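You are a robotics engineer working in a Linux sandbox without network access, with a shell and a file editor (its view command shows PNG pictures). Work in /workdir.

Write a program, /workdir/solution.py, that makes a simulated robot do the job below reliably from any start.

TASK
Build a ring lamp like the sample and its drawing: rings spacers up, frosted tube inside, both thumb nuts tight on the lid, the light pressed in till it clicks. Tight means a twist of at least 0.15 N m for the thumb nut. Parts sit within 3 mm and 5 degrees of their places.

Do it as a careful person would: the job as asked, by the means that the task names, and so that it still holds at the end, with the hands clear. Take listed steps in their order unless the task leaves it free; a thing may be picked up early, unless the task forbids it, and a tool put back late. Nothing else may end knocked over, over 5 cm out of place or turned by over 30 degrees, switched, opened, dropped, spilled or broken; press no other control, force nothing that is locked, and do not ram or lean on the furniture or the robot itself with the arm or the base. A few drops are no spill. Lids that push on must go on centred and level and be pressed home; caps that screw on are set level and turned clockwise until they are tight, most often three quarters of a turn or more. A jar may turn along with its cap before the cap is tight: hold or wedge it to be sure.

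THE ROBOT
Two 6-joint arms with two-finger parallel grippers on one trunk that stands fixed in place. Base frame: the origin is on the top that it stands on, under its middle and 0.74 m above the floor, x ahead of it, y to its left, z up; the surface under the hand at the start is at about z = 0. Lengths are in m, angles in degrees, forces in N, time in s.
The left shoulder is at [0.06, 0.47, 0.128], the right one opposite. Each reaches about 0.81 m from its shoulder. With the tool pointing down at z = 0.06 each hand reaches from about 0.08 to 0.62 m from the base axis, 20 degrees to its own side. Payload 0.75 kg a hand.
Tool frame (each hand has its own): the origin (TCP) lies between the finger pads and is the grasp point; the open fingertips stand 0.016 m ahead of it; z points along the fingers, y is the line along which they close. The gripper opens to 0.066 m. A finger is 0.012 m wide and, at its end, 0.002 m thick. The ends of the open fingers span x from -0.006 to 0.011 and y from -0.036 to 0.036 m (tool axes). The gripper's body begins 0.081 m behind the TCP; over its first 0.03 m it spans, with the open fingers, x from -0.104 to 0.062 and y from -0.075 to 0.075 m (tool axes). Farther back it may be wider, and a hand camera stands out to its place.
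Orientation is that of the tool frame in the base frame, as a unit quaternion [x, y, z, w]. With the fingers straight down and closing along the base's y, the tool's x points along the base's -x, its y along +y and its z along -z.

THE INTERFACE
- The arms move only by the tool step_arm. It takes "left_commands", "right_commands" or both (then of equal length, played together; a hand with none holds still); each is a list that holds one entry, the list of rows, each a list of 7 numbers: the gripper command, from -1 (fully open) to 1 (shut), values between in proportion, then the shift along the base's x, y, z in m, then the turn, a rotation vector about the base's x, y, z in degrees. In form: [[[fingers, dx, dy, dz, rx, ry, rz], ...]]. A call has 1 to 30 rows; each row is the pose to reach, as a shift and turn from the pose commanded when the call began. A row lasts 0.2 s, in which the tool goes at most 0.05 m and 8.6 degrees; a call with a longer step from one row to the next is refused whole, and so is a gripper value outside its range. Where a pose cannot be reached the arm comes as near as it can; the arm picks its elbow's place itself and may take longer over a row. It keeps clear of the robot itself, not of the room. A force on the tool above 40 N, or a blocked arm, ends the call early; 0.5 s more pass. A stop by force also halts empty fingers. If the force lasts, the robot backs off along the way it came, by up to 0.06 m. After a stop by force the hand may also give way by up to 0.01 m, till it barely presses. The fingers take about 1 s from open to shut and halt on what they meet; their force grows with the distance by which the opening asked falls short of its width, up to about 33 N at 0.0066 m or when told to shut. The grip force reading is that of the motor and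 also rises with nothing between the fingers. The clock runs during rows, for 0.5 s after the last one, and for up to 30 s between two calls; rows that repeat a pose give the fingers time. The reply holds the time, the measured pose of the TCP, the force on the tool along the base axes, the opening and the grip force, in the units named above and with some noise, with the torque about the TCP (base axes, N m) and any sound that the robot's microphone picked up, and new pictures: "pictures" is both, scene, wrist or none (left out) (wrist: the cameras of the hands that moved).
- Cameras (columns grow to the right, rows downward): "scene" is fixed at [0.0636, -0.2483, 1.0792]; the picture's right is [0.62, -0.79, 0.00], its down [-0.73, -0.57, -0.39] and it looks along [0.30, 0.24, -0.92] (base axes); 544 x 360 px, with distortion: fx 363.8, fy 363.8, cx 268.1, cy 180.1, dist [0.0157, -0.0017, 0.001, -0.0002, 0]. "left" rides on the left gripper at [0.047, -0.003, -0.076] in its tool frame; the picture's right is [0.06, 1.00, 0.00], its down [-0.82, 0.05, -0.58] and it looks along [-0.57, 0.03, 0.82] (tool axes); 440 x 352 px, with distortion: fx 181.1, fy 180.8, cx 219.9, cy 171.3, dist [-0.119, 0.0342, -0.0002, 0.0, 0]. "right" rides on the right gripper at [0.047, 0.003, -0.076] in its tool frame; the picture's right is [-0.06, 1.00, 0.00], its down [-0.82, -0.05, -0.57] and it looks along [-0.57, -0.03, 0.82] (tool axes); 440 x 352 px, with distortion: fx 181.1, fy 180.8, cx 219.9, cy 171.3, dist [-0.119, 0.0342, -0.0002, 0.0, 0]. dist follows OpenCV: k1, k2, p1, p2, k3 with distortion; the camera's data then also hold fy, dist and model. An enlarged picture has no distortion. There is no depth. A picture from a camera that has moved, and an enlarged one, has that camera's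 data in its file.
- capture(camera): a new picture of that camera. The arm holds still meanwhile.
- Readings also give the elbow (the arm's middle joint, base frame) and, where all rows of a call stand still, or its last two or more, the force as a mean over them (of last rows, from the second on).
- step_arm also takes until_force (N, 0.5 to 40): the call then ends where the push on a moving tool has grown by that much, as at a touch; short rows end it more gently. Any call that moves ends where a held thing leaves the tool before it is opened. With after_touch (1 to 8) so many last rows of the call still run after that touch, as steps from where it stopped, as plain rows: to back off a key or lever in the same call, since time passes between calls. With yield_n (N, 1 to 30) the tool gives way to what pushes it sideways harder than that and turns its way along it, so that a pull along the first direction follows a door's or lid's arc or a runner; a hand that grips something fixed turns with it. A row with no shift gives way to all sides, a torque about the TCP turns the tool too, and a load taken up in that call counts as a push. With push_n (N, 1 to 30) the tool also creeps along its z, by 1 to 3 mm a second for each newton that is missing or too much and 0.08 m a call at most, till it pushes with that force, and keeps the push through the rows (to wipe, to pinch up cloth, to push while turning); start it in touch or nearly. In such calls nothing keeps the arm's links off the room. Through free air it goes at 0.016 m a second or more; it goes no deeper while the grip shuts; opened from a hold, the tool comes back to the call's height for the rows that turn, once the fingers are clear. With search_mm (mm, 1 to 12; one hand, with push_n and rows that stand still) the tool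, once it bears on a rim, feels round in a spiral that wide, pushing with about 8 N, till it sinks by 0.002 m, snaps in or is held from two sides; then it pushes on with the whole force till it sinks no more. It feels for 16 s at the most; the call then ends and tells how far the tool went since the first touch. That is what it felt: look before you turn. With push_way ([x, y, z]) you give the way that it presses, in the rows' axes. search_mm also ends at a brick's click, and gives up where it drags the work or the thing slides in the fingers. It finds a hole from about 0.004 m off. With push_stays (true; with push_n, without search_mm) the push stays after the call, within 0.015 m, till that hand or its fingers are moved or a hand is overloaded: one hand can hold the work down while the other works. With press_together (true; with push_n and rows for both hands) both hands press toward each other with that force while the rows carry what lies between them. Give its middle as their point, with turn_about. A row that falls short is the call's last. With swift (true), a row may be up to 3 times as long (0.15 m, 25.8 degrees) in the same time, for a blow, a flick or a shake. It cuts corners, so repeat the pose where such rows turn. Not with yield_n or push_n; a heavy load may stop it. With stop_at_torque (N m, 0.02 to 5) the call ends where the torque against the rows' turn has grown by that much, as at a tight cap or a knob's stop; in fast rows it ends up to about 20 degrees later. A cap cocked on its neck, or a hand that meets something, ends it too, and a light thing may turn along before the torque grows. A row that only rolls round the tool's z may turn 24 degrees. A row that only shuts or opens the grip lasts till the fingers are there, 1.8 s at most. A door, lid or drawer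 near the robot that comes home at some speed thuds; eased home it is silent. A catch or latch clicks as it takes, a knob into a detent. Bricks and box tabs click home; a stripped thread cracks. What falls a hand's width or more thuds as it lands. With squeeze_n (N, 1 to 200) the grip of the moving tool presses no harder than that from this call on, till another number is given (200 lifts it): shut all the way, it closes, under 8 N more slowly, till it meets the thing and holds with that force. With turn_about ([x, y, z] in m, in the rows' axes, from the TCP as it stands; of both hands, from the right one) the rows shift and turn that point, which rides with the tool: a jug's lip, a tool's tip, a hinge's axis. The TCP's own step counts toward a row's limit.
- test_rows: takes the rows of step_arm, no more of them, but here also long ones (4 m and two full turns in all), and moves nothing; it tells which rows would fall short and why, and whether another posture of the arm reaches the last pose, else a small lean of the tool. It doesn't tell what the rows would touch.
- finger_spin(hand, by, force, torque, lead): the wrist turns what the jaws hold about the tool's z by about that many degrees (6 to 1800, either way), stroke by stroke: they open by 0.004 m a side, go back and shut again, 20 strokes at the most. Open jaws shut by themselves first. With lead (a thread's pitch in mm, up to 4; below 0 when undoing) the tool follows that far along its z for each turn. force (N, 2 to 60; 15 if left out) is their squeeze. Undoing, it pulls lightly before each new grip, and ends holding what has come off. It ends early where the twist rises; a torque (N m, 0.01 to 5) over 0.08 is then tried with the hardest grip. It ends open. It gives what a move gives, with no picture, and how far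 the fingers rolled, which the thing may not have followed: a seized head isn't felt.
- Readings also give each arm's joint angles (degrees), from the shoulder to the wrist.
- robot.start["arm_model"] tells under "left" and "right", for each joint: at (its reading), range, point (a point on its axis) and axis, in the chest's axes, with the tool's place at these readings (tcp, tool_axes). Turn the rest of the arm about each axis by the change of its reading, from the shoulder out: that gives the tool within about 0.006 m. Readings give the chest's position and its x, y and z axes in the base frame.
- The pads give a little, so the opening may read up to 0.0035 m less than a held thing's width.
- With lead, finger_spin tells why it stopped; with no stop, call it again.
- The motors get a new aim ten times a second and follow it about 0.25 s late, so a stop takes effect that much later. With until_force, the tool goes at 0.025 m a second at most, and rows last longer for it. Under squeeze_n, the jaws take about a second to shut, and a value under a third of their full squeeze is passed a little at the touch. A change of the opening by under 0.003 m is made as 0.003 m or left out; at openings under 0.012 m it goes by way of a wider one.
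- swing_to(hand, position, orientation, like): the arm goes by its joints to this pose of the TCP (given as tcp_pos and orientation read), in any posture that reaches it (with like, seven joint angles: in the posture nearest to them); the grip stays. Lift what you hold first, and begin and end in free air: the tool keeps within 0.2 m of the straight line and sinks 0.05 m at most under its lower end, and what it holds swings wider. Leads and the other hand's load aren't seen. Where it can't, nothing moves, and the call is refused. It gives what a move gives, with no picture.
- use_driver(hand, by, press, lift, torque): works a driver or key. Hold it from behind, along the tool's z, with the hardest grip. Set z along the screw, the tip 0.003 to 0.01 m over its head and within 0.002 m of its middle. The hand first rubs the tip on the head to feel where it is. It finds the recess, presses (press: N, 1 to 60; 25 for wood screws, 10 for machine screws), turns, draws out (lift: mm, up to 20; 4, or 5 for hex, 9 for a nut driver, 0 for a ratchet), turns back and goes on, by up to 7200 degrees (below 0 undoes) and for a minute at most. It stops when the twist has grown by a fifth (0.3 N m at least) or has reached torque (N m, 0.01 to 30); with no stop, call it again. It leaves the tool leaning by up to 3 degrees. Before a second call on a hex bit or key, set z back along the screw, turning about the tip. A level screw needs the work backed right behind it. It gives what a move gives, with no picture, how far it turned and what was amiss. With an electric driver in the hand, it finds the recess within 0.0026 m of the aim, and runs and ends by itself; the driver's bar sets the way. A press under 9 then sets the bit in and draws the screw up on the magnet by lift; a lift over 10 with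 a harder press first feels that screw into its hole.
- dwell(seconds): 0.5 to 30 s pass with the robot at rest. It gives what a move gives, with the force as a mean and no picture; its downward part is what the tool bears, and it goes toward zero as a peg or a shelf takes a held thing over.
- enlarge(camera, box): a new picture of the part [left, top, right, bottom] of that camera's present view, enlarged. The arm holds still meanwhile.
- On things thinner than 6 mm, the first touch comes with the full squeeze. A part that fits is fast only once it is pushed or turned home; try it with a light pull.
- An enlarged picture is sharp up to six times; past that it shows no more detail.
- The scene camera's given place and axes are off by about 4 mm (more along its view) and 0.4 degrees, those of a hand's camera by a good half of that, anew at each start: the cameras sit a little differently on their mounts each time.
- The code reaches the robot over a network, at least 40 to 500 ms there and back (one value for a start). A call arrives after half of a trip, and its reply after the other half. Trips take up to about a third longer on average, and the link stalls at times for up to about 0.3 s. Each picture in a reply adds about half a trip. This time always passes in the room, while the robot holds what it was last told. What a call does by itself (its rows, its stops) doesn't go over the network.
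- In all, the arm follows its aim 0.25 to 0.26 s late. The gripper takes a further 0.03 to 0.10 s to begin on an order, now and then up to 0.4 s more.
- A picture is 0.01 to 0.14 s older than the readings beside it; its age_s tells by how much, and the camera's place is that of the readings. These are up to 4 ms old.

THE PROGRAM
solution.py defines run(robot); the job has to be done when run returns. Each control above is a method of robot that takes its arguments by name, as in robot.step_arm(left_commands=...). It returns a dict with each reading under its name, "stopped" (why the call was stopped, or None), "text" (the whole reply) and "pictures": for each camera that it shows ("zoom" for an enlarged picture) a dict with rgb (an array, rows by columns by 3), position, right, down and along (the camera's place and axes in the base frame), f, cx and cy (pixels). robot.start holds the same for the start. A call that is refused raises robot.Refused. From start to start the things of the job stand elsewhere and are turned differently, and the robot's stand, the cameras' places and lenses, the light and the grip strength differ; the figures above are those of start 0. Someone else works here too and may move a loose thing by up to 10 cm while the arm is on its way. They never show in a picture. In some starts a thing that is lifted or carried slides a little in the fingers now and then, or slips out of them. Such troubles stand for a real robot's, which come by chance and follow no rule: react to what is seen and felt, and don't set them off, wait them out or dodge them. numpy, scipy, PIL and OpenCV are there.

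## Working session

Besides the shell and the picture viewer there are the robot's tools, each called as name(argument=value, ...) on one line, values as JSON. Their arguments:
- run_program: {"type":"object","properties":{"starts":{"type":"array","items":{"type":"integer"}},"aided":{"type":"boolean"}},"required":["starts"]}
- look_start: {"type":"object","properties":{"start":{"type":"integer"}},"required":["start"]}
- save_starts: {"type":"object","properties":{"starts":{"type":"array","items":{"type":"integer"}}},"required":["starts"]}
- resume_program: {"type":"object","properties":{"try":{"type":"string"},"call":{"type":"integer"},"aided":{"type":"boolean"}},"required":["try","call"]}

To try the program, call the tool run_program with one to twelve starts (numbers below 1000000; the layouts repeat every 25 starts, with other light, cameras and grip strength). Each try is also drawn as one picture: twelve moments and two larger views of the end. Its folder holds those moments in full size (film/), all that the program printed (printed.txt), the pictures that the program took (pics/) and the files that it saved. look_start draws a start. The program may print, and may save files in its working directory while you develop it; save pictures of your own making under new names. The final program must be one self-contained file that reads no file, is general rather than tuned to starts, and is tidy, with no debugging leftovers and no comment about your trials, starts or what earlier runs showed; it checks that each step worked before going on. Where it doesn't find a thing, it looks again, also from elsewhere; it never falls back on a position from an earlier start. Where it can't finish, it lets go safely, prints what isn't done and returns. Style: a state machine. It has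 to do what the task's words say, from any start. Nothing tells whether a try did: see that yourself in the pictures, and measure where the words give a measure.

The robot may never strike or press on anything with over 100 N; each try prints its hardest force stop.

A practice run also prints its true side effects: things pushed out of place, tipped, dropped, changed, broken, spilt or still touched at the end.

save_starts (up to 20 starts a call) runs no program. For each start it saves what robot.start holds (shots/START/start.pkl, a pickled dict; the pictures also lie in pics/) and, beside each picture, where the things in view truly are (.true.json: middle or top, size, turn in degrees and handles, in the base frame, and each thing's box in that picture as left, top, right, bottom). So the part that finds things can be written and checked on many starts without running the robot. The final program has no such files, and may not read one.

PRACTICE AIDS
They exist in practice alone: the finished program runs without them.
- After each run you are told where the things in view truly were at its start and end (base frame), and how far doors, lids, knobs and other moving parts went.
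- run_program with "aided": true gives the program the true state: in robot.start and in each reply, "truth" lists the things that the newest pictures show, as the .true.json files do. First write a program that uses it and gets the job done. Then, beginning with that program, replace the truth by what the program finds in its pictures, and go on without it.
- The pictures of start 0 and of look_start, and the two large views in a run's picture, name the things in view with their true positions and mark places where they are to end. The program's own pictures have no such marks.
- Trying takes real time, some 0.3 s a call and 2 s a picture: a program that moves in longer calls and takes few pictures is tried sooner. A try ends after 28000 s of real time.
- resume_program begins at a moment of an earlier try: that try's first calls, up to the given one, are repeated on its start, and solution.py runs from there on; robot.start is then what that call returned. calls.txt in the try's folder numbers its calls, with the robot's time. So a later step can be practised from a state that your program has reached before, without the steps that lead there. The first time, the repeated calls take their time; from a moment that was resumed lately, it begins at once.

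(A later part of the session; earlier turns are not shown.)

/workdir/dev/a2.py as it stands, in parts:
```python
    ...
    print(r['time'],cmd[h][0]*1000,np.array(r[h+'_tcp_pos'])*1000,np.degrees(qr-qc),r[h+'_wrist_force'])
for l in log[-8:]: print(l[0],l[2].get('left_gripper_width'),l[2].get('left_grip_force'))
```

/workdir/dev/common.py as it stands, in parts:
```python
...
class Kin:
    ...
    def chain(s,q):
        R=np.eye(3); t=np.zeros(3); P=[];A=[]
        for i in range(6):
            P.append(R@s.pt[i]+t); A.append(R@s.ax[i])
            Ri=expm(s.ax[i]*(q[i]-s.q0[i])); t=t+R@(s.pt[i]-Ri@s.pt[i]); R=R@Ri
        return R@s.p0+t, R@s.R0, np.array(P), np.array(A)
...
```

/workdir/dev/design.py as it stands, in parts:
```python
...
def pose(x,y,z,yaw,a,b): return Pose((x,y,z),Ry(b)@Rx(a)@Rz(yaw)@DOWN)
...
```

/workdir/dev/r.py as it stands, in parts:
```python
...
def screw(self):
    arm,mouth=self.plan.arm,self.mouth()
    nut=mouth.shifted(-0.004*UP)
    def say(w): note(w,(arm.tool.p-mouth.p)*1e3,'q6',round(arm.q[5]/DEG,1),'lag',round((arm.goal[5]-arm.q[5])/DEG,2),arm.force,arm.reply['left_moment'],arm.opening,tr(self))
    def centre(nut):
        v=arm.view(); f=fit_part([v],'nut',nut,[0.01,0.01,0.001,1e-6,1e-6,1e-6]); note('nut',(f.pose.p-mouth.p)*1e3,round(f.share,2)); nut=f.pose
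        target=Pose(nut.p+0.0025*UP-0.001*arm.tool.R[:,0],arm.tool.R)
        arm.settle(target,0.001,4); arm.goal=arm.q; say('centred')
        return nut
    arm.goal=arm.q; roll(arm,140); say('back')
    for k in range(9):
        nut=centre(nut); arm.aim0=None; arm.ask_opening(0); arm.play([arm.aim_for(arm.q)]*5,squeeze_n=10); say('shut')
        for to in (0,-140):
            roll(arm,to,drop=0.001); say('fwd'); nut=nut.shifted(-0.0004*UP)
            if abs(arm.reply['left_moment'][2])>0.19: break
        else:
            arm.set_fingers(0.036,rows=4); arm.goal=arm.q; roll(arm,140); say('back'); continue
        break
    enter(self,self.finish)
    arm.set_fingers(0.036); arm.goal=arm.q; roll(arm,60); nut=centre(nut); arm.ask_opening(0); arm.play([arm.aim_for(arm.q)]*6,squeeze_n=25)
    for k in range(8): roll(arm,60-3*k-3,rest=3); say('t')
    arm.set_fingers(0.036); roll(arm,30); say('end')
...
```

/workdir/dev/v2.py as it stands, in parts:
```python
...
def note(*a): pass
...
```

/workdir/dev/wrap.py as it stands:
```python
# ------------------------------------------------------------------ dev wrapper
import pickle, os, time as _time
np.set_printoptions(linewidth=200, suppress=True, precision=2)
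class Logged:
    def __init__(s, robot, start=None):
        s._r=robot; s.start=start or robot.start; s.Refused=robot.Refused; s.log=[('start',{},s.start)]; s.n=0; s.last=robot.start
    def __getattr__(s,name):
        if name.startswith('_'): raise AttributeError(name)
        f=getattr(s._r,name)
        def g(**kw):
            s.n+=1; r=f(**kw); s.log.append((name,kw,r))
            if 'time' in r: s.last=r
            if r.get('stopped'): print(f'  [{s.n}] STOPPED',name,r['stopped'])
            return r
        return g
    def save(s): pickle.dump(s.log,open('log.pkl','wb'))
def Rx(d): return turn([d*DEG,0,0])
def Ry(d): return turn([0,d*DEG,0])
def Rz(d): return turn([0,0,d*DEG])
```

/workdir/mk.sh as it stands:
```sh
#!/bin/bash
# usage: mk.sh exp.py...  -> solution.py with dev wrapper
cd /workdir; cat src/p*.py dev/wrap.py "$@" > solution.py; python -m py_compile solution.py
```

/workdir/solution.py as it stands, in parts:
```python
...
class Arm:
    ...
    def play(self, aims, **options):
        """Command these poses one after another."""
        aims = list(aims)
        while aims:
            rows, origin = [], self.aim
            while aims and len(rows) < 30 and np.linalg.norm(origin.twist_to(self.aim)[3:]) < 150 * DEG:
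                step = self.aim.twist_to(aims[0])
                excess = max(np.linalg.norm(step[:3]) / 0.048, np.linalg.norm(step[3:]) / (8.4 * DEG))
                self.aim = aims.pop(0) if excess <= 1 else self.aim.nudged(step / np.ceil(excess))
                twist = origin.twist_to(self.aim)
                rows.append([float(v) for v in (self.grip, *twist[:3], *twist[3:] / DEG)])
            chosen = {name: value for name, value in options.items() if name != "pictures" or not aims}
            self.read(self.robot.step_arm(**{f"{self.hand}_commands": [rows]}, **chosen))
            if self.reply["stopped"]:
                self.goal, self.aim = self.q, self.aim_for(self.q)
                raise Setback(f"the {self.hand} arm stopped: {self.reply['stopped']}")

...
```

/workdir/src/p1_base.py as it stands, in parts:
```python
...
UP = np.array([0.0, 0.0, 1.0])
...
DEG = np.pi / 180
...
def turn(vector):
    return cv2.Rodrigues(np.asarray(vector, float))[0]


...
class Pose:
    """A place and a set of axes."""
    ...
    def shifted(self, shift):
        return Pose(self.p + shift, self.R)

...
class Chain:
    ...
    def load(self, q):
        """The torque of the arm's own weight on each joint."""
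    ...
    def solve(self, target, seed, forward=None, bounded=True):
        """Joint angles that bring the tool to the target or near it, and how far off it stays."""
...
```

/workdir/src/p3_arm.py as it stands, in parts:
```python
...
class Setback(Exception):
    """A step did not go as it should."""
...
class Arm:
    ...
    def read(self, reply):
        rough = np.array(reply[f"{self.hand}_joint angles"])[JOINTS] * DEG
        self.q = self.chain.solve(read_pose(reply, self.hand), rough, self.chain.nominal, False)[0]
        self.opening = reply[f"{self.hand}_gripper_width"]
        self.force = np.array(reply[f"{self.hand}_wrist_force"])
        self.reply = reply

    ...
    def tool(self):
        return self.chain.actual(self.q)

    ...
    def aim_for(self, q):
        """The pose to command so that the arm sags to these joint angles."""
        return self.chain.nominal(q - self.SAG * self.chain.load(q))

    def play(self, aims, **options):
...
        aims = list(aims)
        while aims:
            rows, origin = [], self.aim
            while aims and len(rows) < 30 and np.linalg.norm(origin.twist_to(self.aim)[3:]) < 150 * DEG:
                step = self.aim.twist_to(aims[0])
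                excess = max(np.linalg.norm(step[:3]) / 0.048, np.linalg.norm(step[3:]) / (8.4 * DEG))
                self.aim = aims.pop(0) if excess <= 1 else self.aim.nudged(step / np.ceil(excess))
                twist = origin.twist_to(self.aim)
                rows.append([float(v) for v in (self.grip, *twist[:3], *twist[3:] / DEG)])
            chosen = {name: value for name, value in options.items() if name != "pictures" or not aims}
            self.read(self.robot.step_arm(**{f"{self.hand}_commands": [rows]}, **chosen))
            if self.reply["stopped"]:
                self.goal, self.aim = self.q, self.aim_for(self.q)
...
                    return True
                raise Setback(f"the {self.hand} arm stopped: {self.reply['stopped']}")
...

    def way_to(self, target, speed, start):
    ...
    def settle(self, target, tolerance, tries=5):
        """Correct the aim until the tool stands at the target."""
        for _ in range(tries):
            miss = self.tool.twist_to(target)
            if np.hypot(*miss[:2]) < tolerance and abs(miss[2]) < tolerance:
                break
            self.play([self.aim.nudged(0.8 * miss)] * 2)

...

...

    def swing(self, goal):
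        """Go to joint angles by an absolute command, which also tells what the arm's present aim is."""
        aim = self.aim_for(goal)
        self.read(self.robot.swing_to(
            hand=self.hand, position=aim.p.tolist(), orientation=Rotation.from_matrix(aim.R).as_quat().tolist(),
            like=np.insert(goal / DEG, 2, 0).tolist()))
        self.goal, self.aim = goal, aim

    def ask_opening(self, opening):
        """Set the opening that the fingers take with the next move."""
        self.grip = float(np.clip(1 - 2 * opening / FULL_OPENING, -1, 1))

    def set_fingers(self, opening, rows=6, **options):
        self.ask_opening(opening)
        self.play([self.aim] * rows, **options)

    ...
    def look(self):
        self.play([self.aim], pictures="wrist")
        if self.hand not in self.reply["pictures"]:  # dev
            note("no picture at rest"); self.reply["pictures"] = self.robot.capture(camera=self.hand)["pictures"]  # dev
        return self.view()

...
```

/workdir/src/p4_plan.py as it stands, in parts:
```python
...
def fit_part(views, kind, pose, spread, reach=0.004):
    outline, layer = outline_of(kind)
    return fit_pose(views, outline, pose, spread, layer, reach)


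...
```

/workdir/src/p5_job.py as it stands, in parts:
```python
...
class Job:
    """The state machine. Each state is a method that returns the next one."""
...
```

```bash
cd /workdir && cat runs/029_start5/notes.txt
```

```text
[398] t=1392 step 10 screw
    back [-0.56  1.47 -3.89] q6 139.7 lag 0.32 [ 1.  -0.2 -0.1] [0.0, -0.03, -0.07] 0.0342 [([0.345, 0.033, 0.078], -87.0, 0), ([0.343, 0.069, 0.16], -124.0, 0)]
    nut [ 0.31  0.03 -3.99] 0.65
    centred [-0.18  0.99  0.32] q6 139.6 lag 0.0 [-2.8  3.7 -2.3] [0.07, -0.03, -0.06] 0.0342 [([0.345, 0.033, 0.078], -87.0, 0), ([0.343, 0.069, 0.16], -124.0, 0)]
    shut [0.33 0.7  0.31] q6 139.8 lag -0.19 [ 2.5 -3.8  0.9] [0.15, -0.03, 0.03] 0.022 [([0.345, 0.033, 0.078], -87.0, 0), ([0.343, 0.069, 0.16], -123.0, 0)]
    fwd [ 0.77 -0.52  0.14] q6 0.1 lag -0.11 [ 3.8 -8.3  5.3] [0.07, 0.15, 0.09] 0.0218 [([0.345, 0.034, 0.078], -86.0, 0), ([0.343, 0.07, 0.16], 100.0, 0)]
    fwd [-0.65  0.43 -0.07] q6 -139.4 lag -0.59 [ 1.8 -3.9  1.7] [-0.03, 0.12, 0.11] 0.0218 [([0.345, 0.034, 0.078], -86.0, 0), ([0.343, 0.07, 0.16], -39.0, 0)]
    back [ 0.33  0.69 -0.38] q6 139.8 lag 0.25 [ 2.9 -2.4  0.2] [0.01, -0.01, -0.07] 0.0358 [([0.345, 0.034, 0.078], -86.0, 0), ([0.343, 0.07, 0.16], -39.0, 0)]
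    nut [ 0.12  0.55 -5.11] 0.7
    centred [ 0.14  0.89 -1.9 ] q6 139.8 lag 0.0 [ 4.6 -7.7  2.1] [0.07, 0.07, -0.03] 0.0358 [([0.345, 0.034, 0.078], -86.0, 0), ([0.343, 0.07, 0.16], -39.0, 0)]
    shut [ 0.34  1.09 -1.79] q6 139.9 lag -0.05 [ 0.7 -1.1  0.2] [0.04, 0.0, 0.01] 0.0228 [([0.345, 0.034, 0.078], -86.0, 0), ([0.343, 0.07, 0.16], -39.0, 0)]
    fwd [ 0.78 -0.63 -1.98] q6 0.3 lag -0.34 [ 1.1 -2.4 -0.2] [0.02, 0.05, 0.1] 0.0218 [([0.345, 0.034, 0.078], -86.0, 0), ([0.343, 0.07, 0.159], -170.0, 0)]
    fwd [-0.64  0.43 -2.4 ] q6 -139.7 lag -0.29 [-0.2 -0.1 -0.4] [-0.07, 0.05, 0.07] 0.0218 [([0.345, 0.034, 0.078], -86.0, 0), ([0.343, 0.07, 0.159], 51.0, 0)]
    back [ 0.04  0.58 -1.79] q6 139.4 lag 0.63 [ 0.8 -2.6  0. ] [0.01, -0.08, -0.04] 0.0358 [([0.345, 0.034, 0.078], -86.0, 0), ([0.343, 0.07, 0.159], 51.0, 0)]
    nut [ 0.24  0.96 -6.28] 0.69
    centred [ 0.35  2.56 -5.4 ] q6 139.4 lag 0.0 [-1.5  1.2 -3.2] [-0.14, -0.01, 0.03] 0.0358 [([0.345, 0.034, 0.078], -86.0, 0), ([0.343, 0.07, 0.159], 51.0, 0)]
    shut [ 0.65  2.37 -5.7 ] q6 139.4 lag 0.01 [ 4.  -5.6  1. ] [0.0, 0.12, -0.01] 0.0228 [([0.345, 0.034, 0.078], -86.0, 0), ([0.343, 0.07, 0.159], 51.0, 0)]
    fwd [ 0.89  0.55 -5.18] q6 0.4 lag -0.37 [ 0.6 -1.6 -0.1] [-0.07, 0.02, 0.1] 0.0219 [([0.346, 0.036, 0.078], -83.0, 0), ([0.342, 0.072, 0.159], -79.0, 0)]
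    fwd [-2.15  3.08 -5.89] q6 -139.8 lag -0.23 [ 0.  -1.7  2.9] [0.03, 0.11, 0.13] 0.0219 [([0.347, 0.036, 0.078], -83.0, 0), ([0.343, 0.072, 0.158], 141.0, 0)]
    back [-0.94  1.94 -6.78] q6 139.7 lag 0.33 [-0.2  0.2 -0.7] [0.04, 0.02, -0.09] 0.0359 [([0.347, 0.036, 0.078], -83.0, 0), ([0.343, 0.072, 0.158], 141.0, 0)]
    nut [ 0.12  2.85 -6.79] 0.7
    centred [ 1.26  3.65 -5.06] q6 139.5 lag 0.0 [ 1.2 -3.2 -1.8] [0.01, -0.02, 0.06] 0.0359 [([0.347, 0.036, 0.078], -83.0, 0), ([0.343, 0.072, 0.158], 141.0, 0)]
    shut [ 0.26  3.54 -5.15] q6 139.4 lag 0.03 [-0.4  0.3  1. ] [0.09, -0.03, 0.06] 0.0227 [([0.347, 0.036, 0.078], -83.0, 0), ([0.343, 0.072, 0.158], 141.0, 0)]
    fwd [ 0.7   1.52 -4.83] q6 0.3 lag -0.26 [ 4.  -5.4  3.7] [0.06, 0.16, 0.11] 0.0218 [([0.347, 0.036, 0.078], -83.0, 0), ([0.343, 0.072, 0.158], 11.0, 0)]
    fwd [-1.33  2.97 -5.45] q6 -139.5 lag -0.49 [-1.8 -0.8 -0.1] [0.0, 0.0, 0.14] 0.0218 [([0.347, 0.036, 0.078], -83.0, 0), ([0.343, 0.072, 0.157], -129.0, 0)]
    back [-0.76  3.93 -5.37] q6 139.4 lag 0.58 [-2.6  4.2 -1.5] [-0.05, -0.05, -0.07] 0.0358 [([0.347, 0.036, 0.078], -83.0, 0), ([0.343, 0.072, 0.157], -129.0, 0)]
    nut [ 0.29  2.84 -7.53] 0.72
    centred [ 0.24  4.04 -3.66] q6 139.5 lag 0.0 [-3.5  3.9 -1.9] [0.07, 0.02, 0.05] 0.0358 [([0.347, 0.036, 0.078], -83.0, 0), ([0.343, 0.072, 0.157], -129.0, 0)]
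    shut [ 0.15  3.54 -4.55] q6 139.4 lag 0.08 [ 0.4 -1.1 -0.3] [-0.05, 0.04, -0.02] 0.0227 [([0.347, 0.036, 0.078], -83.0, 0), ([0.343, 0.072, 0.157], -128.0, 0)]
    fwd [ 0.79  1.93 -4.24] q6 0.3 lag -0.29 [ 0.8 -1.9 -0.7] [-0.25, -0.04, 0.12] 0.0218 [([0.347, 0.036, 0.078], -83.0, 0), ([0.343, 0.072, 0.157], 100.0, 0)]
    fwd [-1.03  2.98 -4.86] q6 -139.6 lag -0.42 [ 0.9 -2.6  2.1] [0.06, 0.06, 0.08] 0.0218 [([0.347, 0.036, 0.078], -83.0, 0), ([0.343, 0.072, 0.157], -39.0, 0)]
    back [-1.06  3.83 -4.36] q6 139.6 lag 0.41 [-2.5  2.7 -1.7] [-0.07, -0.06, -0.09] 0.0358 [([0.347, 0.036, 0.078], -83.0, 0), ([0.343, 0.072, 0.157], -39.0, 0)]
    nut [ 0.07  3.04 -8.12] 0.64
    centred [ 0.16  3.44 -5.05] q6 139.6 lag 0.0 [ 0.  -0.1  0.7] [-0.11, -0.06, -0.01] 0.0358 [([0.347, 0.036, 0.078], -83.0, 0), ([0.343, 0.072, 0.157], -39.0, 0)]
    shut [-0.04  3.43 -5.14] q6 139.6 lag 0.03 [ 0.9 -0.7  0.4] [-0.13, 0.03, -0.04] 0.0228 [([0.347, 0.036, 0.078], -83.0, 0), ([0.343, 0.072, 0.157], -39.0, 0)]
    fwd [ 0.6   2.22 -5.04] q6 0.1 lag -0.14 [ 5.1 -7.7  5.2] [0.16, 0.06, 0.09] 0.0218 [([0.347, 0.036, 0.078], -83.0, 0), ([0.343, 0.072, 0.156], -170.0, 0)]
    fwd [-0.62  2.88 -5.75] q6 -139.6 lag -0.41 [ 1.  -1.   0.3] [0.02, -0.01, 0.08] 0.0218 [([0.347, 0.036, 0.078], -83.0, 0), ([0.343, 0.072, 0.156], 51.0, 0)]
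    back [ 0.57  3.24 -6.16] q6 139.5 lag 0.51 [ 3.7 -4.8  1.5] [0.06, 0.09, -0.09] 0.0358 [([0.347, 0.036, 0.078], -83.0, 0), ([0.343, 0.072, 0.156], 51.0, 0)]
    nut [ 0.3   3.09 -8.96] 0.59
    centred [ 0.57  3.24 -6.16] q6 139.5 lag 0.0 [ 3.7 -4.8  1.5] [0.06, 0.09, -0.09] 0.0358 [([0.347, 0.036, 0.078], -83.0, 0), ([0.343, 0.072, 0.156], 51.0, 0)]
    shut [ 0.27  3.14 -6.16] q6 139.5 lag -0.04 [-2.1  2.9  0. ] [-0.13, -0.05, -0.04] 0.0228 [([0.347, 0.036, 0.078], -83.0, 0), ([0.343, 0.072, 0.156], 51.0, 0)]
    fwd [ 0.5   2.41 -6.05] q6 0.4 lag -0.37 [ 2.7 -3.7  0.2] [-0.05, 0.08, 0.1] 0.0218 [([0.347, 0.036, 0.078], -83.0, 0), ([0.343, 0.072, 0.156], -80.0, 0)]
    fwd [-0.6   2.87 -6.94] q6 -139.8 lag -0.2 [ 1.5 -3.2  1.7] [0.07, 0.05, 0.13] 0.0218 [([0.347, 0.036, 0.078], -83.0, 0), ([0.343, 0.072, 0.155], 141.0, 0)]
    back [-0.53  3.82 -7.66] q6 139.7 lag 0.34 [ 1.3 -1.9 -0.8] [-0.05, -0.02, -0.07] 0.0358 [([0.347, 0.036, 0.078], -83.0, 0), ([0.343, 0.072, 0.155], 141.0, 0)]
    nut [ 0.15  3.01 -9.46] 0.66
    centred [-0.53  3.82 -7.66] q6 139.7 lag 0.0 [ 1.3 -1.9 -0.8] [-0.05, -0.02, -0.07] 0.0358 [([0.347, 0.036, 0.078], -83.0, 0), ([0.343, 0.072, 0.155], 141.0, 0)]
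    shut [ 0.07  4.22 -7.46] q6 139.7 lag -0.09 [ 3.9 -4.3  1.8] [0.16, 0.04, 0.07] 0.0228 [([0.347, 0.036, 0.078], -83.0, 0), ([0.343, 0.072, 0.155], 141.0, 0)]
    fwd [ 0.52  2.4  -7.53] q6 0.3 lag -0.34 [ 5.4 -8.2  4.6] [0.05, 0.19, 0.09] 0.0218 [([0.347, 0.037, 0.078], -83.0, 0), ([0.343, 0.072, 0.155], 11.0, 0)]
    fwd [ 9.33  7.65 -7.46] q6 -139.9 lag -0.1 [ 4.2 -0.7 -0.2] [-0.19, 0.0, 0.05] 0.0107 [([0.349, 0.047, 0.078], -70.0, 0), ([0.337, 0.081, 0.155], -28.0, 0)]
    back [5.54 8.96 1.77] q6 139.6 lag 0.36 [-5.8  6.8  3.6] [-0.02, -0.09, -0.04] 0.035 [([0.375, 0.037, 0.091], -74.0, 19), ([0.387, 0.059, 0.172], -31.0, 19)]
    nut [ -0.4    1.79 -10.26] 0.0
    centred [-1.52  2.91 -5.36] q6 140.8 lag 0.0 [-10.2  12.3  16.6] [-0.39, -0.61, 0.05] 0.0347 [([0.371, 0.033, 0.091], -79.0, 18), ([0.38, 0.048, 0.173], -36.0, 18)]
    shut [-0.34  6.01 -7.5 ] q6 140.8 lag -0.02 [-0.7  2.3 -1.1] [-0.11, -0.12, 0.07] 0.011 [([0.365, 0.035, 0.089], -79.0, 15), ([0.369, 0.053, 0.172], -37.0, 14)]
    fwd [ 7.49 11.94 -6.7 ] q6 0.3 lag -0.32 [ 0.1  6.3 -2.5] [-0.11, -0.03, 0.12] 0.0 [([0.349, 0.039, 0.086], -76.0, 10)]
    fwd [12.89 15.65 -6.6 ] q6 -139.8 lag -0.21 [5.1 2.7 0.6] [0.08, -0.09, 0.06] 0.0 [([0.342, 0.045, 0.085], -71.0, 8)]
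    back [30.86 39.31 -4.12] q6 139.2 lag 0.78 [ 2.1 -0.1  4.4] [0.13, 0.21, -0.27] 0.0365 [([0.351, 0.055, 0.078], -74.0, 0), ([0.342, 0.089, 0.155], -32.0, 0)]
[478] t=1646 step 10 finish
    nut [ -1.65   0.4  -11.13] 0.0
    centred [ 3.13  3.23 -4.76] q6 66.6 lag 0.0 [-0.3 13.8  8.5] [0.34, 0.12, -0.18] 0.0377 [([0.347, 0.05, 0.081], -70.0, 3), ([0.334, 0.079, 0.159], -28.0, 3)]
    t [ 4.54  4.52 -5.03] q6 56.9 lag 0.05 [ 2.7 -2.8  1.3] [-0.09, 0.02, 0.0] 0.0 [([0.34, 0.052, 0.078], -62.0, 0), ([0.324, 0.084, 0.155], -43.0, 0)]
    t [ 4.12  5.31 -5.14] q6 54.4 lag -0.43 [ 1.8 -2.4  0.1] [0.02, 0.06, 0.07] 0.0 [([0.34, 0.052, 0.078], -62.0, 0), ([0.324, 0.084, 0.155], -43.0, 0)]
    t [ 4.12  5.31 -5.04] q6 51.2 lag -0.21 [ 0.6 -0.6  0. ] [0.01, 0.05, 0.06] 0.0 [([0.34, 0.052, 0.078], -62.0, 0), ([0.324, 0.084, 0.155], -43.0, 0)]
    t [ 4.02  5.2  -4.93] q6 48.1 lag -0.12 [ 1.  -1.5  0. ] [0.08, 0.08, 0.12] 0.0 [([0.34, 0.052, 0.078], -62.0, 0), ([0.324, 0.084, 0.155], -43.0, 0)]
    t [ 3.92  5.1  -4.94] q6 45.4 lag -0.42 [ 1.8 -1.5  0.3] [0.05, 0.08, 0.1] 0.0 [([0.34, 0.052, 0.078], -62.0, 0), ([0.324, 0.084, 0.155], -43.0, 0)]
    t [ 3.92  5.1  -4.84] q6 42.5 lag -0.51 [ 0.9 -0.7 -0.3] [0.0, 0.05, 0.08] 0.0 [([0.34, 0.052, 0.078], -62.0, 0), ([0.324, 0.084, 0.155], -43.0, 0)]
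    t [ 3.82  4.99 -4.74] q6 39.4 lag -0.42 [ 0.4 -2.1  1.2] [0.07, 0.12, 0.09] 0.0 [([0.34, 0.052, 0.078], -62.0, 0), ([0.324, 0.084, 0.155], -43.0, 0)]
    t [ 3.    5.48 -4.14] q6 36.4 lag -0.39 [-3.7  6.3 -3.1] [-0.04, -0.08, 0.04] 0.0 [([0.34, 0.052, 0.078], -62.0, 0), ([0.324, 0.084, 0.155], -43.0, 0)]
    end [ 4.01  4.89 -4.14] q6 30.4 lag -0.41 [-1.3  1.2 -0.8] [-0.07, -0.02, 0.08] 0.036 [([0.34, 0.052, 0.078], -62.0, 0), ([0.324, 0.084, 0.155], -43.0, 0)]
```

```bash
cd /workdir && python - <<'E'
import pickle
L=pickle.load(open('runs/029_start5/log.pkl','rb'))
print([(398+i,r['left_joint angles'][6]) for i,(n,kw,r) in enumerate(L) if 'squeeze_n' in kw])
for i in range(55,66): print(398+i,L[i][2]['left_joint angles'][6],L[i][2]['left_gripper_width'],list(L[i][1])[1:])
s=open('/workdir/src/p3_arm.py').read()
s=s.replace('''        """Command these poses one after another."""
''','''        """Command these poses one after another. Tells whether a twist that was watched for ended them."""
''')
s=s.replace('''                self.goal, self.aim = self.q, self.aim_for(self.q)
                raise Setback(f"the {self.hand} arm stopped: {self.reply['stopped']}")
''','''                self.goal, self.aim = self.q, self.aim_for(self.q)
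                note("stop", self.reply["stopped"])  # dev
                if "stop_at_torque" in options and "torque" in self.reply["stopped"]:
                    return True
                raise Setback(f"the {self.hand} arm stopped: {self.reply['stopped']}")
        return False
''')
s=s.replace('''    def swing(self, goal):
''','''    def roll(self, angle, step=8 * DEG, sink=0.0, **options):
        """Roll the wrist to this angle, counted clockwise, with the rest of the arm at ease where it stands."""
        start, end = self.q, self.chain.solve(self.tool.shifted(-sink * UP), self.q, bounded=False)[0]
        end[5] = angle * np.sign(self.chain.axes[5] @ self.chain.tool.R[:, 2])
        shares = np.linspace(0, 1, int(abs(end[5] - start[5]) / step) + 2)
        self.goal = end
        return self.play([self.aim_for(start + share * (end - start)) for share in [*shares[1:], 1, 1]], **options)

    def swing(self, goal):
''')
open('/workdir/src/p3_arm.py','w').write(s)
E
```

```text
[(404, 139.8), (411, 139.8), (421, 139.5), (431, 139.4), (441, 139.5), (451, 139.5), (457, 139.6), (463, 139.8), (473, 140.8), (485, 66.4)]
453 -139.6 0.0218 ['pictures']
454 -139.9 0.0358 []
455 11.4 0.0358 []
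456 139.5 0.0358 ['pictures']
457 139.6 0.0228 ['squeeze_n']
458 0.3 0.0218 ['pictures']
459 -139.8 0.0218 ['pictures']
460 -139.8 0.0358 []
461 11.5 0.0358 []
462 139.5 0.0358 ['pictures']
463 139.8 0.0228 ['squeeze_n']
```

```bash
cd /workdir && cat > dev/r.py <<'E'
RESUME=('027_start5',398,'screw')
def tr(job,name='thumb nut'):
    r=job.robot.last
    return [(t['centre'],t['yaw'],t['tilt']) for t in r.get('truth',[]) if t['name'] in (name,'lamp base') and t['centre'][2]>0.05]
def screw(self):
    arm,mouth=self.plan.arm,self.mouth(); arm.ask_opening(0.036); arm.swing(arm.q)
    nut=mouth.shifted((0,0.003,-0.0085))
    def say(w): note(w,(arm.tool.p-mouth.p)*1e3,'q6',round(arm.q[5]/DEG,1),arm.force,arm.reply['left_moment'][2],arm.opening,tr(self))
    def centre(nut):
        v=arm.look(); f=fit_part([v],'nut',nut,[0.01,0.01,0.001,1e-6,1e-6,1e-6]); note('nut',(f.pose.p-mouth.p)*1e3,round(f.share,2)); nut=Pose((*f.pose.p[:2],nut.p[2]))
        target=Pose(nut.p+0.0025*UP-0.001*arm.tool.R[:,0],arm.tool.R)
        arm.settle(target,0.001,4); say('centred')
        return nut
    nut=centre(nut); arm.ask_opening(0); arm.play([arm.aim_for(arm.q)]*5,squeeze_n=15); say('shut')
    s=arm.roll(140*DEG,sink=0.001,stop_at_torque=0.06,pictures='wrist'); say(f'fwd {s}')
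    arm.set_fingers(0.036,pictures='wrist'); say('open')
    arm.roll(-20*DEG); nut=centre(nut); arm.ask_opening(0); arm.play([arm.aim_for(arm.q)]*6,squeeze_n=200); say('shut')
    a=arm.aim; z=a.R[:,2]
    for k in range(10):
        arm.play([Pose(a.p,turn(z*(k+1)*3*DEG)@a.R)]*8,pictures='wrist'); say('t')
        if arm.opening<0.02: break
    arm.set_fingers(0.036,pictures='wrist'); say('end')
Job.screw=screw
E
./mk.sh dev/x2.py dev/r.py
```

```text
(no output)
```

resume_program(try="029_start5", call=462, aided=true)

```text
start 5: the program ran to its end; ended at 1653 s after 26 calls; force stops 0; side effects: none; picture: runs/030_start5/film.png
truly, at the start (base frame, m): lamp base middle [0.345, 0.033, 0.078], turned -87.0 degrees; frosted tube middle [0.323, -0.328, 0.055], turned -110.0 degrees; lamp lid middle [0.229, 0.497, 0.005], turned 14.0 degrees; small lamp ring middle [0.179, -0.105, 0.007], turned -37.0 degrees; medium lamp ring middle [0.25, 0.33, 0.007], turned -127.0 degrees; large lamp ring middle [0.424, -0.157, 0.007], turned -79.0 degrees; widest lamp ring middle [0.43, 0.2, 0.007], turned -20.0 degrees; widest lamp ring middle [0.188, -0.295, 0.007], turned -84.0 degrees; large lamp ring middle [0.458, 0.369, 0.007], turned -43.0 degrees; medium lamp ring middle [0.533, -0.331, 0.007], turned -116.0 degrees; small lamp ring middle [0.276, 0.19, 0.007], turned -173.0 degrees; thumb nut middle [0.197, 0.057, 0.008], turned -117.0 degrees; thumb nut middle [0.242, 0.025, 0.008], turned -87.0 degrees; lamp light middle [0.477, -0.044, 0.018], turned -89.0 degrees
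truly, at the end (base frame, m): lamp base middle [0.347, 0.036, 0.078], turned -83.0 degrees; frosted tube middle [0.346, 0.037, 0.081], turned -172.0 degrees; lamp lid middle [0.346, 0.037, 0.142], turned 97.0 degrees; small lamp ring middle [0.347, 0.036, 0.131], turned -84.0 degrees; medium lamp ring middle [0.347, 0.036, 0.047], turned -83.0 degrees; large lamp ring middle [0.347, 0.036, 0.103], turned -83.0 degrees; widest lamp ring middle [0.347, 0.036, 0.075], turned -84.0 degrees; widest lamp ring middle [0.347, 0.036, 0.089], turned 97.0 degrees; large lamp ring middle [0.348, 0.036, 0.061], turned -83.0 degrees; medium lamp ring middle [0.347, 0.036, 0.117], turned -84.0 degrees; small lamp ring middle [0.347, 0.036, 0.033], turned -83.0 degrees; thumb nut middle [0.343, 0.072, 0.155], turned -80.0 degrees; thumb nut middle [0.242, 0.025, 0.008], turned -87.0 degrees; large engraved plate middle [0.195, -0.78, 0.064], turned -90.0 degrees; large drilled plate middle [0.327, -0.78, 0.057], turned -90.0 degrees
  [405] STOPPED step_arm stopped in row 8 (left hand): the torque grew by the amount asked; the commanded pose is now the measured one
cpu 1
```

```bash
cd /workdir && cat $(ls -d runs/03* | tail -1)/notes.txt
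```

```text
[398] t=1590 step 10 screw
    nut [-0.04  2.59 -8.87] 0.66
    centred [-0.64  4.02 -5.35] q6 139.7 [-3.6  4.3 -3.5] -0.03 0.0358 [([0.347, 0.036, 0.078], -83.0, 0), ([0.343, 0.072, 0.155], 141.0, 0)]
    shut [ 0.36  3.93 -5.06] q6 139.7 [ 2.7 -3.2 -0.8] -0.04 0.0226 [([0.347, 0.036, 0.078], -83.0, 0), ([0.343, 0.072, 0.155], 142.0, 0)]
    stop stopped in row 8 (left hand): the torque grew by the amount asked; the commanded pose is now the measured one
    fwd True [-0.88  2.09 -5.27] q6 -63.5 [ 2.1 -0.8  2.1] -0.2 0.0217 [([0.347, 0.036, 0.078], -83.0, 0), ([0.343, 0.072, 0.155], -52.0, 0)]
    open [-0.36  1.2  -5.96] q6 -63.1 [ 3.1 -5.4  1.9] -0.05 0.0357 [([0.347, 0.036, 0.078], -83.0, 0), ([0.343, 0.072, 0.155], -52.0, 0)]
    nut [ 0.4   2.64 -9.77] 0.74
    centred [ 1.46  2.41 -6.89] q6 19.9 [ 0.8 -2.2 -1.9] 0.09 0.0357 [([0.347, 0.036, 0.078], -83.0, 0), ([0.343, 0.072, 0.155], -52.0, 0)]
    shut [ 1.57  2.01 -6.58] q6 20.1 [ 4.4 -6.3  3.9] -0.02 0.022 [([0.347, 0.036, 0.078], -83.0, 0), ([0.343, 0.072, 0.155], -52.0, 0)]
    t [ 1.57  1.91 -6.57] q6 18.0 [-1.4  0.8  0.2] 0.16 0.022 [([0.347, 0.036, 0.078], -83.0, 0), ([0.343, 0.072, 0.155], -54.0, 0)]
    t [ 1.27  1.8  -6.67] q6 15.2 [ 1.  -1.5  0.7] 0.21 0.0219 [([0.347, 0.036, 0.078], -83.0, 0), ([0.343, 0.072, 0.155], -57.0, 0)]
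    t [ 1.27  1.8  -6.66] q6 11.9 [ 0.2 -1.8  1.2] 0.15 0.0219 [([0.347, 0.036, 0.078], -83.0, 0), ([0.343, 0.072, 0.155], -60.0, 0)]
    t [ 1.26  1.7  -6.76] q6 9.0 [-0.7 -1.8  0.7] 0.19 0.0219 [([0.347, 0.036, 0.078], -83.0, 0), ([0.343, 0.072, 0.155], -63.0, 0)]
    t [ 1.16  1.69 -6.76] q6 5.9 [ 0.3 -1.   0. ] 0.22 0.0219 [([0.347, 0.036, 0.078], -83.0, 0), ([0.343, 0.072, 0.155], -66.0, 0)]
    t [ 1.16  1.69 -6.76] q6 3.2 [ 1.3 -1.2  0.8] 0.2 0.0219 [([0.347, 0.036, 0.078], -83.0, 0), ([0.343, 0.072, 0.155], -69.0, 0)]
    t [ 1.06  1.59 -6.76] q6 0.0 [ 0.3 -1.5  0.6] 0.19 0.022 [([0.347, 0.036, 0.078], -83.0, 0), ([0.343, 0.072, 0.155], -72.0, 0)]
    t [ 1.05  1.58 -6.75] q6 -3.1 [-0.7 -0.8  0.1] 0.2 0.022 [([0.347, 0.036, 0.078], -83.0, 0), ([0.343, 0.072, 0.155], -75.0, 0)]
    t [ 0.95  1.48 -6.75] q6 -6.0 [ 0.1 -1.2 -0.5] 0.21 0.022 [([0.347, 0.036, 0.078], -83.0, 0), ([0.343, 0.072, 0.155], -78.0, 0)]
    t [ 0.95  1.48 -6.75] q6 -9.0 [ 0.2 -2.3  1.1] 0.21 0.0221 [([0.347, 0.036, 0.078], -83.0, 0), ([0.343, 0.072, 0.155], -79.0, 0)]
    end [ 1.14  1.58 -6.76] q6 -9.2 [ 1.  -0.9 -0.4] 0.11 0.0361 [([0.347, 0.036, 0.078], -83.0, 0), ([0.343, 0.072, 0.155], -80.0, 0)]
```

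```bash
cd /workdir && python - <<'E'
s=open('dev/r.py').read()
s=s[:s.index("    nut=centre(nut); arm.ask_opening(0); arm.play([arm.aim_for(arm.q)]*5")]+'''    arm.roll(-140*DEG); say('back'); arm.roll(-120*DEG); say('free fwd'); nut=centre(nut); arm.ask_opening(0); arm.play([arm.aim_for(arm.q)]*6,squeeze_n=200); say('shut')
    a=arm.aim; z=a.R[:,2]
    for k in range(22):
        arm.play([Pose(a.p,turn(z*(k+x)*10*DEG)@a.R) for x in (0.3,0.6,1,1,1,1,1,1,1,1,1,1)],pictures='wrist'); say('t'); note(arm.reply['text'].split('chest axes')[1][60:200])
        if arm.opening<0.0205 or abs(arm.reply['left_moment'][2])>0.6 or abs(tr(self)[0][1]+83)>8: break
    arm.set_fingers(0.036,pictures='wrist'); say('end')
Job.screw=screw
'''
open('dev/r.py','w').write(s)
E
./mk.sh dev/x2.py dev/r.py
```

```text
(no output)
```

resume_program(try="030_start5", call=488, aided=true)

```text
start 5: the program ran to its end; ended at 1704 s after 19 calls; force stops 0; side effects: none; picture: runs/031_start5/film.png
truly, at the start (base frame, m): lamp base middle [0.345, 0.033, 0.078], turned -87.0 degrees; frosted tube middle [0.323, -0.328, 0.055], turned -110.0 degrees; lamp lid middle [0.229, 0.497, 0.005], turned 14.0 degrees; small lamp ring middle [0.179, -0.105, 0.007], turned -37.0 degrees; medium lamp ring middle [0.25, 0.33, 0.007], turned -127.0 degrees; large lamp ring middle [0.424, -0.157, 0.007], turned -79.0 degrees; widest lamp ring middle [0.43, 0.2, 0.007], turned -20.0 degrees; widest lamp ring middle [0.188, -0.295, 0.007], turned -84.0 degrees; large lamp ring middle [0.458, 0.369, 0.007], turned -43.0 degrees; medium lamp ring middle [0.533, -0.331, 0.007], turned -116.0 degrees; small lamp ring middle [0.276, 0.19, 0.007], turned -173.0 degrees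; thumb nut middle [0.197, 0.057, 0.008], turned -117.0 degrees; thumb nut middle [0.242, 0.025, 0.008], turned -87.0 degrees; lamp light middle [0.477, -0.044, 0.018], turned -89.0 degrees
truly, at the end (base frame, m): lamp base middle [0.351, 0.037, 0.078], turned -88.0 degrees; frosted tube middle [0.35, 0.037, 0.081], turned -177.0 degrees; lamp lid middle [0.35, 0.038, 0.142], turned 92.0 degrees; small lamp ring middle [0.351, 0.036, 0.131], turned -89.0 degrees; medium lamp ring middle [0.351, 0.037, 0.047], turned -89.0 degrees; large lamp ring middle [0.351, 0.036, 0.103], turned -88.0 degrees; widest lamp ring middle [0.351, 0.037, 0.075], turned -89.0 degrees; widest lamp ring middle [0.351, 0.037, 0.089], turned 91.0 degrees; large lamp ring middle [0.351, 0.037, 0.061], turned -88.0 degrees; medium lamp ring middle [0.351, 0.036, 0.117], turned -89.0 degrees; small lamp ring middle [0.351, 0.037, 0.033], turned -88.0 degrees; thumb nut middle [0.35, 0.073, 0.155], turned -94.0 degrees; thumb nut middle [0.242, 0.025, 0.008], turned -87.0 degrees; lamp light middle [0.477, -0.044, 0.018], turned -89.0 degrees; large engraved plate middle [0.195, -0.78, 0.064], turned -90.0 degrees; large drilled plate middle [0.327, -0.78, 0.057], turned -90.0 degrees
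cpu 1
```

```bash
cd /workdir && grep -v '^ *$' $(ls -d runs/03* | tail -1)/notes.txt
```

```text
[398] t=1653 step 10 screw
    back [ 1.03  1.91 -6.65] q6 139.7 [ 2.1 -1.6  1. ] -0.04 0.0361 [([0.347, 0.036, 0.078], -83.0, 0), ([0.343, 0.072, 0.155], -80.0, 0)]
    free fwd [ 1.35  1.61 -5.93] q6 120.3 [ 1.9 -1.6  0.1] 0.06 0.0361 [([0.347, 0.036, 0.078], -83.0, 0), ([0.343, 0.072, 0.155], -80.0, 0)]
    nut [ 0.45  2.77 -9.62] 0.66
    centred [ 0.05  3.38 -8.03] q6 120.3 [ 3.7 -7.2 -0.3] 0.06 0.0361 [([0.347, 0.036, 0.078], -83.0, 0), ([0.343, 0.072, 0.155], -80.0, 0)]
    shut [ 0.15  3.28 -7.83] q6 120.3 [-2.5  3.1  0.2] 0.05 0.0227 [([0.347, 0.036, 0.078], -83.0, 0), ([0.343, 0.072, 0.155], -80.0, 0)]
    t [ 0.27  3.37 -7.81] q6 110.6 [ 0.7 -3.5 -0.4] 0.18 0.0229 [([0.347, 0.036, 0.078], -83.0, 0), ([0.343, 0.072, 0.155], -81.0, 0)]
    t [ 0.38  3.36 -7.7 ] q6 100.5 [ 0.6 -0.2 -0.9] 0.01 0.0225 [([0.347, 0.036, 0.078], -83.0, 0), ([0.343, 0.072, 0.155], -81.0, 0)]
    t [-0.41  2.94 -7.68] q6 90.5 [0.2 1.1 0.1] 0.04 0.0213 [([0.347, 0.036, 0.078], -83.0, 0), ([0.343, 0.072, 0.155], -81.0, 0)]
    t [ 0.09  3.14 -7.67] q6 80.8 [ 1.  -2.6 -0.3] 0.28 0.0216 [([0.347, 0.036, 0.078], -84.0, 0), ([0.343, 0.072, 0.155], -83.0, 0)]
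    t [-0.91  2.62 -7.47] q6 71.1 [-3.8  4.2 -0.4] 0.21 0.0222 [([0.347, 0.036, 0.078], -84.0, 0), ([0.343, 0.072, 0.155], -87.0, 0)]
    t [-2.42  2.5  -7.77] q6 61.0 [-2.3 -0.1 -0.1] 0.2 0.0225 [([0.347, 0.036, 0.078], -84.0, 0), ([0.343, 0.072, 0.155], -90.0, 0)]
    t [-3.55  3.87 -7.78] q6 50.6 [ 0.6 -1.5  3.3] 0.05 0.0215 [([0.347, 0.037, 0.078], -84.0, 0), ([0.344, 0.072, 0.155], -90.0, 0)]
    t [-1.35  5.97 -7.98] q6 40.6 [-3.   4.  -0.2] 0.05 0.0207 [([0.349, 0.037, 0.078], -87.0, 0), ([0.347, 0.073, 0.155], -92.0, 0)]
    t [ 0.25  7.37 -7.77] q6 30.7 [-0.4  3.4  1.1] 0.13 0.0203 [([0.351, 0.037, 0.078], -88.0, 0), ([0.35, 0.073, 0.155], -94.0, 0)]
    end [ 0.96  6.47 -7.75] q6 30.7 [-1.9  2.  -1. ] 0.06 0.0363 [([0.351, 0.037, 0.078], -88.0, 0), ([0.35, 0.073, 0.155], -94.0, 0)]
```

```bash
cd /workdir && python - <<'E'
s=open('dev/r.py').read()
s=s[:s.index("    arm.roll(-140*DEG); say('back')")]+'''    for tq in (0.12,0.16,0.2,0.24,0.3):
        arm.roll(-30*DEG); nut=centre(nut); arm.ask_opening(0); arm.play([arm.aim_for(arm.q)]*6,squeeze_n=200); say('shut')
        s=arm.roll(10*DEG,step=4*DEG,stop_at_torque=tq,pictures='wrist'); say(f'{tq} {s}')
        arm.set_fingers(0.036,pictures='wrist')
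    arm.roll(-90*DEG); nut=centre(nut)
    arm.read(self.robot.finger_spin(hand=arm.hand,by=120,lead=1.0,force=15,torque=0.2)); note(arm.reply['text'].split('chest axes')[1][50:],arm.opening)
    arm.ask_opening(0.04); arm.look(); say('end')
Job.screw=screw
'''
open('dev/r.py','w').write(s)
E
./mk.sh dev/x2.py dev/r.py
```

```text
(no output)
```

resume_program(try="030_start5", call=488, aided=true)

```text
start 5: the program ran to its end; ended at 1757 s after 47 calls; force stops 0; side effects: none; picture: runs/032_start5/film.png
truly, at the start (base frame, m): lamp base middle [0.345, 0.033, 0.078], turned -87.0 degrees; frosted tube middle [0.323, -0.328, 0.055], turned -110.0 degrees; lamp lid middle [0.229, 0.497, 0.005], turned 14.0 degrees; small lamp ring middle [0.179, -0.105, 0.007], turned -37.0 degrees; medium lamp ring middle [0.25, 0.33, 0.007], turned -127.0 degrees; large lamp ring middle [0.424, -0.157, 0.007], turned -79.0 degrees; widest lamp ring middle [0.43, 0.2, 0.007], turned -20.0 degrees; widest lamp ring middle [0.188, -0.295, 0.007], turned -84.0 degrees; large lamp ring middle [0.458, 0.369, 0.007], turned -43.0 degrees; medium lamp ring middle [0.533, -0.331, 0.007], turned -116.0 degrees; small lamp ring middle [0.276, 0.19, 0.007], turned -173.0 degrees; thumb nut middle [0.197, 0.057, 0.008], turned -117.0 degrees; thumb nut middle [0.242, 0.025, 0.008], turned -87.0 degrees; lamp light middle [0.477, -0.044, 0.018], turned -89.0 degrees
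truly, at the end (base frame, m): lamp base middle [0.348, 0.037, 0.078], turned -83.0 degrees; frosted tube middle [0.347, 0.037, 0.081], turned -172.0 degrees; lamp lid middle [0.348, 0.036, 0.142], turned 97.0 degrees; small lamp ring middle [0.348, 0.037, 0.131], turned -84.0 degrees; medium lamp ring middle [0.348, 0.037, 0.047], turned -84.0 degrees; large lamp ring middle [0.347, 0.036, 0.103], turned -83.0 degrees; widest lamp ring middle [0.348, 0.037, 0.075], turned -84.0 degrees; widest lamp ring middle [0.348, 0.037, 0.089], turned 96.0 degrees; large lamp ring middle [0.348, 0.037, 0.061], turned -83.0 degrees; medium lamp ring middle [0.348, 0.036, 0.117], turned -84.0 degrees; small lamp ring middle [0.348, 0.036, 0.033], turned -83.0 degrees; thumb nut middle [0.343, 0.073, 0.155], turned -82.0 degrees; thumb nut middle [0.242, 0.025, 0.008], turned -87.0 degrees; lamp light middle [0.477, -0.044, 0.018], turned -89.0 degrees; large engraved plate middle [0.195, -0.78, 0.064], turned -90.0 degrees; large drilled plate middle [0.327, -0.78, 0.057], turned -90.0 degrees
  [403] STOPPED step_arm stopped in row 3 (left hand): the torque grew by the amount asked; the commanded pose is now the measured one
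  [410] STOPPED step_arm stopped in row 3 (left hand): the torque grew by the amount asked; the commanded pose is now the measured one
  [419] STOPPED step_arm stopped in row 3 (left hand): the torque grew by the amount asked; the commanded pose is now the measured one
  [428] STOPPED step_arm stopped in row 11 (left hand): the torque grew by the amount asked; the commanded pose is now the measured one
  [437] STOPPED step_arm stopped in row 3 (left hand): the torque grew by the amount asked; the commanded pose is now the measured one
  [444] STOPPED finger_spin the grip shut on nothing
cpu 1
```

```bash
cd /workdir && grep -v '^ *$' $(ls -d runs/03* | tail -1)/notes.txt | grep -v -e centred -e ' stop '
```

```text
[398] t=1653 step 10 screw
    nut [ 0.59  2.74 -9.61] 0.75
    shut [ 0.96  2.81 -6.29] q6 29.8 [ 0.8 -2.4  0. ] 0.04 0.0227 [([0.347, 0.036, 0.078], -83.0, 0), ([0.343, 0.072, 0.155], -80.0, 0)]
    0.12 True [ 0.76  2.91 -6.19] q6 28.4 [-1.2  2.1 -0.2] -0.19 0.0228 [([0.347, 0.036, 0.078], -83.0, 0), ([0.343, 0.072, 0.155], -80.0, 0)]
    nut [ 0.44  2.64 -9.58] 0.7
    shut [ 0.97  2.91 -6.57] q6 30.1 [ 1.3 -1.   2.2] -0.03 0.0226 [([0.347, 0.036, 0.078], -83.0, 0), ([0.343, 0.072, 0.155], -80.0, 0)]
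    0.16 True [ 1.06  2.91 -6.59] q6 29.1 [ 1.6 -2.8  1.4] -0.19 0.0227 [([0.347, 0.036, 0.078], -83.0, 0), ([0.343, 0.072, 0.155], -80.0, 0)]
    nut [  0.92   2.53 -10.04] 0.68
    shut [ 1.67  2.72 -4.96] q6 30.0 [ 0.5 -0.5  0.1] -0.02 0.0227 [([0.347, 0.036, 0.078], -83.0, 0), ([0.343, 0.072, 0.155], -80.0, 0)]
    0.2 True [ 1.77  2.52 -5.06] q6 28.2 [ 1.6 -1.5  1.1] -0.18 0.0227 [([0.347, 0.036, 0.078], -83.0, 0), ([0.343, 0.072, 0.155], -80.0, 0)]
    nut [  0.96   2.62 -10.06] 0.67
    shut [ 2.07  2.32 -4.75] q6 30.0 [-3.7  5.3  0.2] 0.01 0.0227 [([0.347, 0.036, 0.078], -83.0, 0), ([0.343, 0.072, 0.155], -80.0, 0)]
    0.24 True [ 0.93  2.18 -4.95] q6 -5.9 [-1.5  1.9  0. ] -0.26 0.0212 [([0.347, 0.036, 0.078], -83.0, 0), ([0.343, 0.072, 0.155], -84.0, 0)]
    nut [  1.02   2.78 -10.07] 0.77
    shut [ 2.11  2.3  -7.41] q6 30.1 [ 1.6 -2.8  2.8] -0.1 0.0223 [([0.347, 0.036, 0.078], -83.0, 0), ([0.343, 0.072, 0.155], -84.0, 0)]
    0.3 True [ 2.1   2.21 -7.43] q6 27.8 [ 1.1 -1.8  0.5] -0.16 0.0225 [([0.347, 0.036, 0.078], -83.0, 0), ([0.343, 0.072, 0.155], -85.0, 0)]
    nut [ 0.7   3.04 -9.77] 0.68
    0]]
fingers rolled: 26.0
strokes: 1
stopped: the grip shut on nothing 0.0249
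    end [ 2.45  3.83 -9.88] q6 88.3 [ 2.6 -3.6  2. ] -0.1 0.0402 [([0.348, 0.037, 0.078], -83.0, 0), ([0.343, 0.073, 0.155], -82.0, 0)]
```

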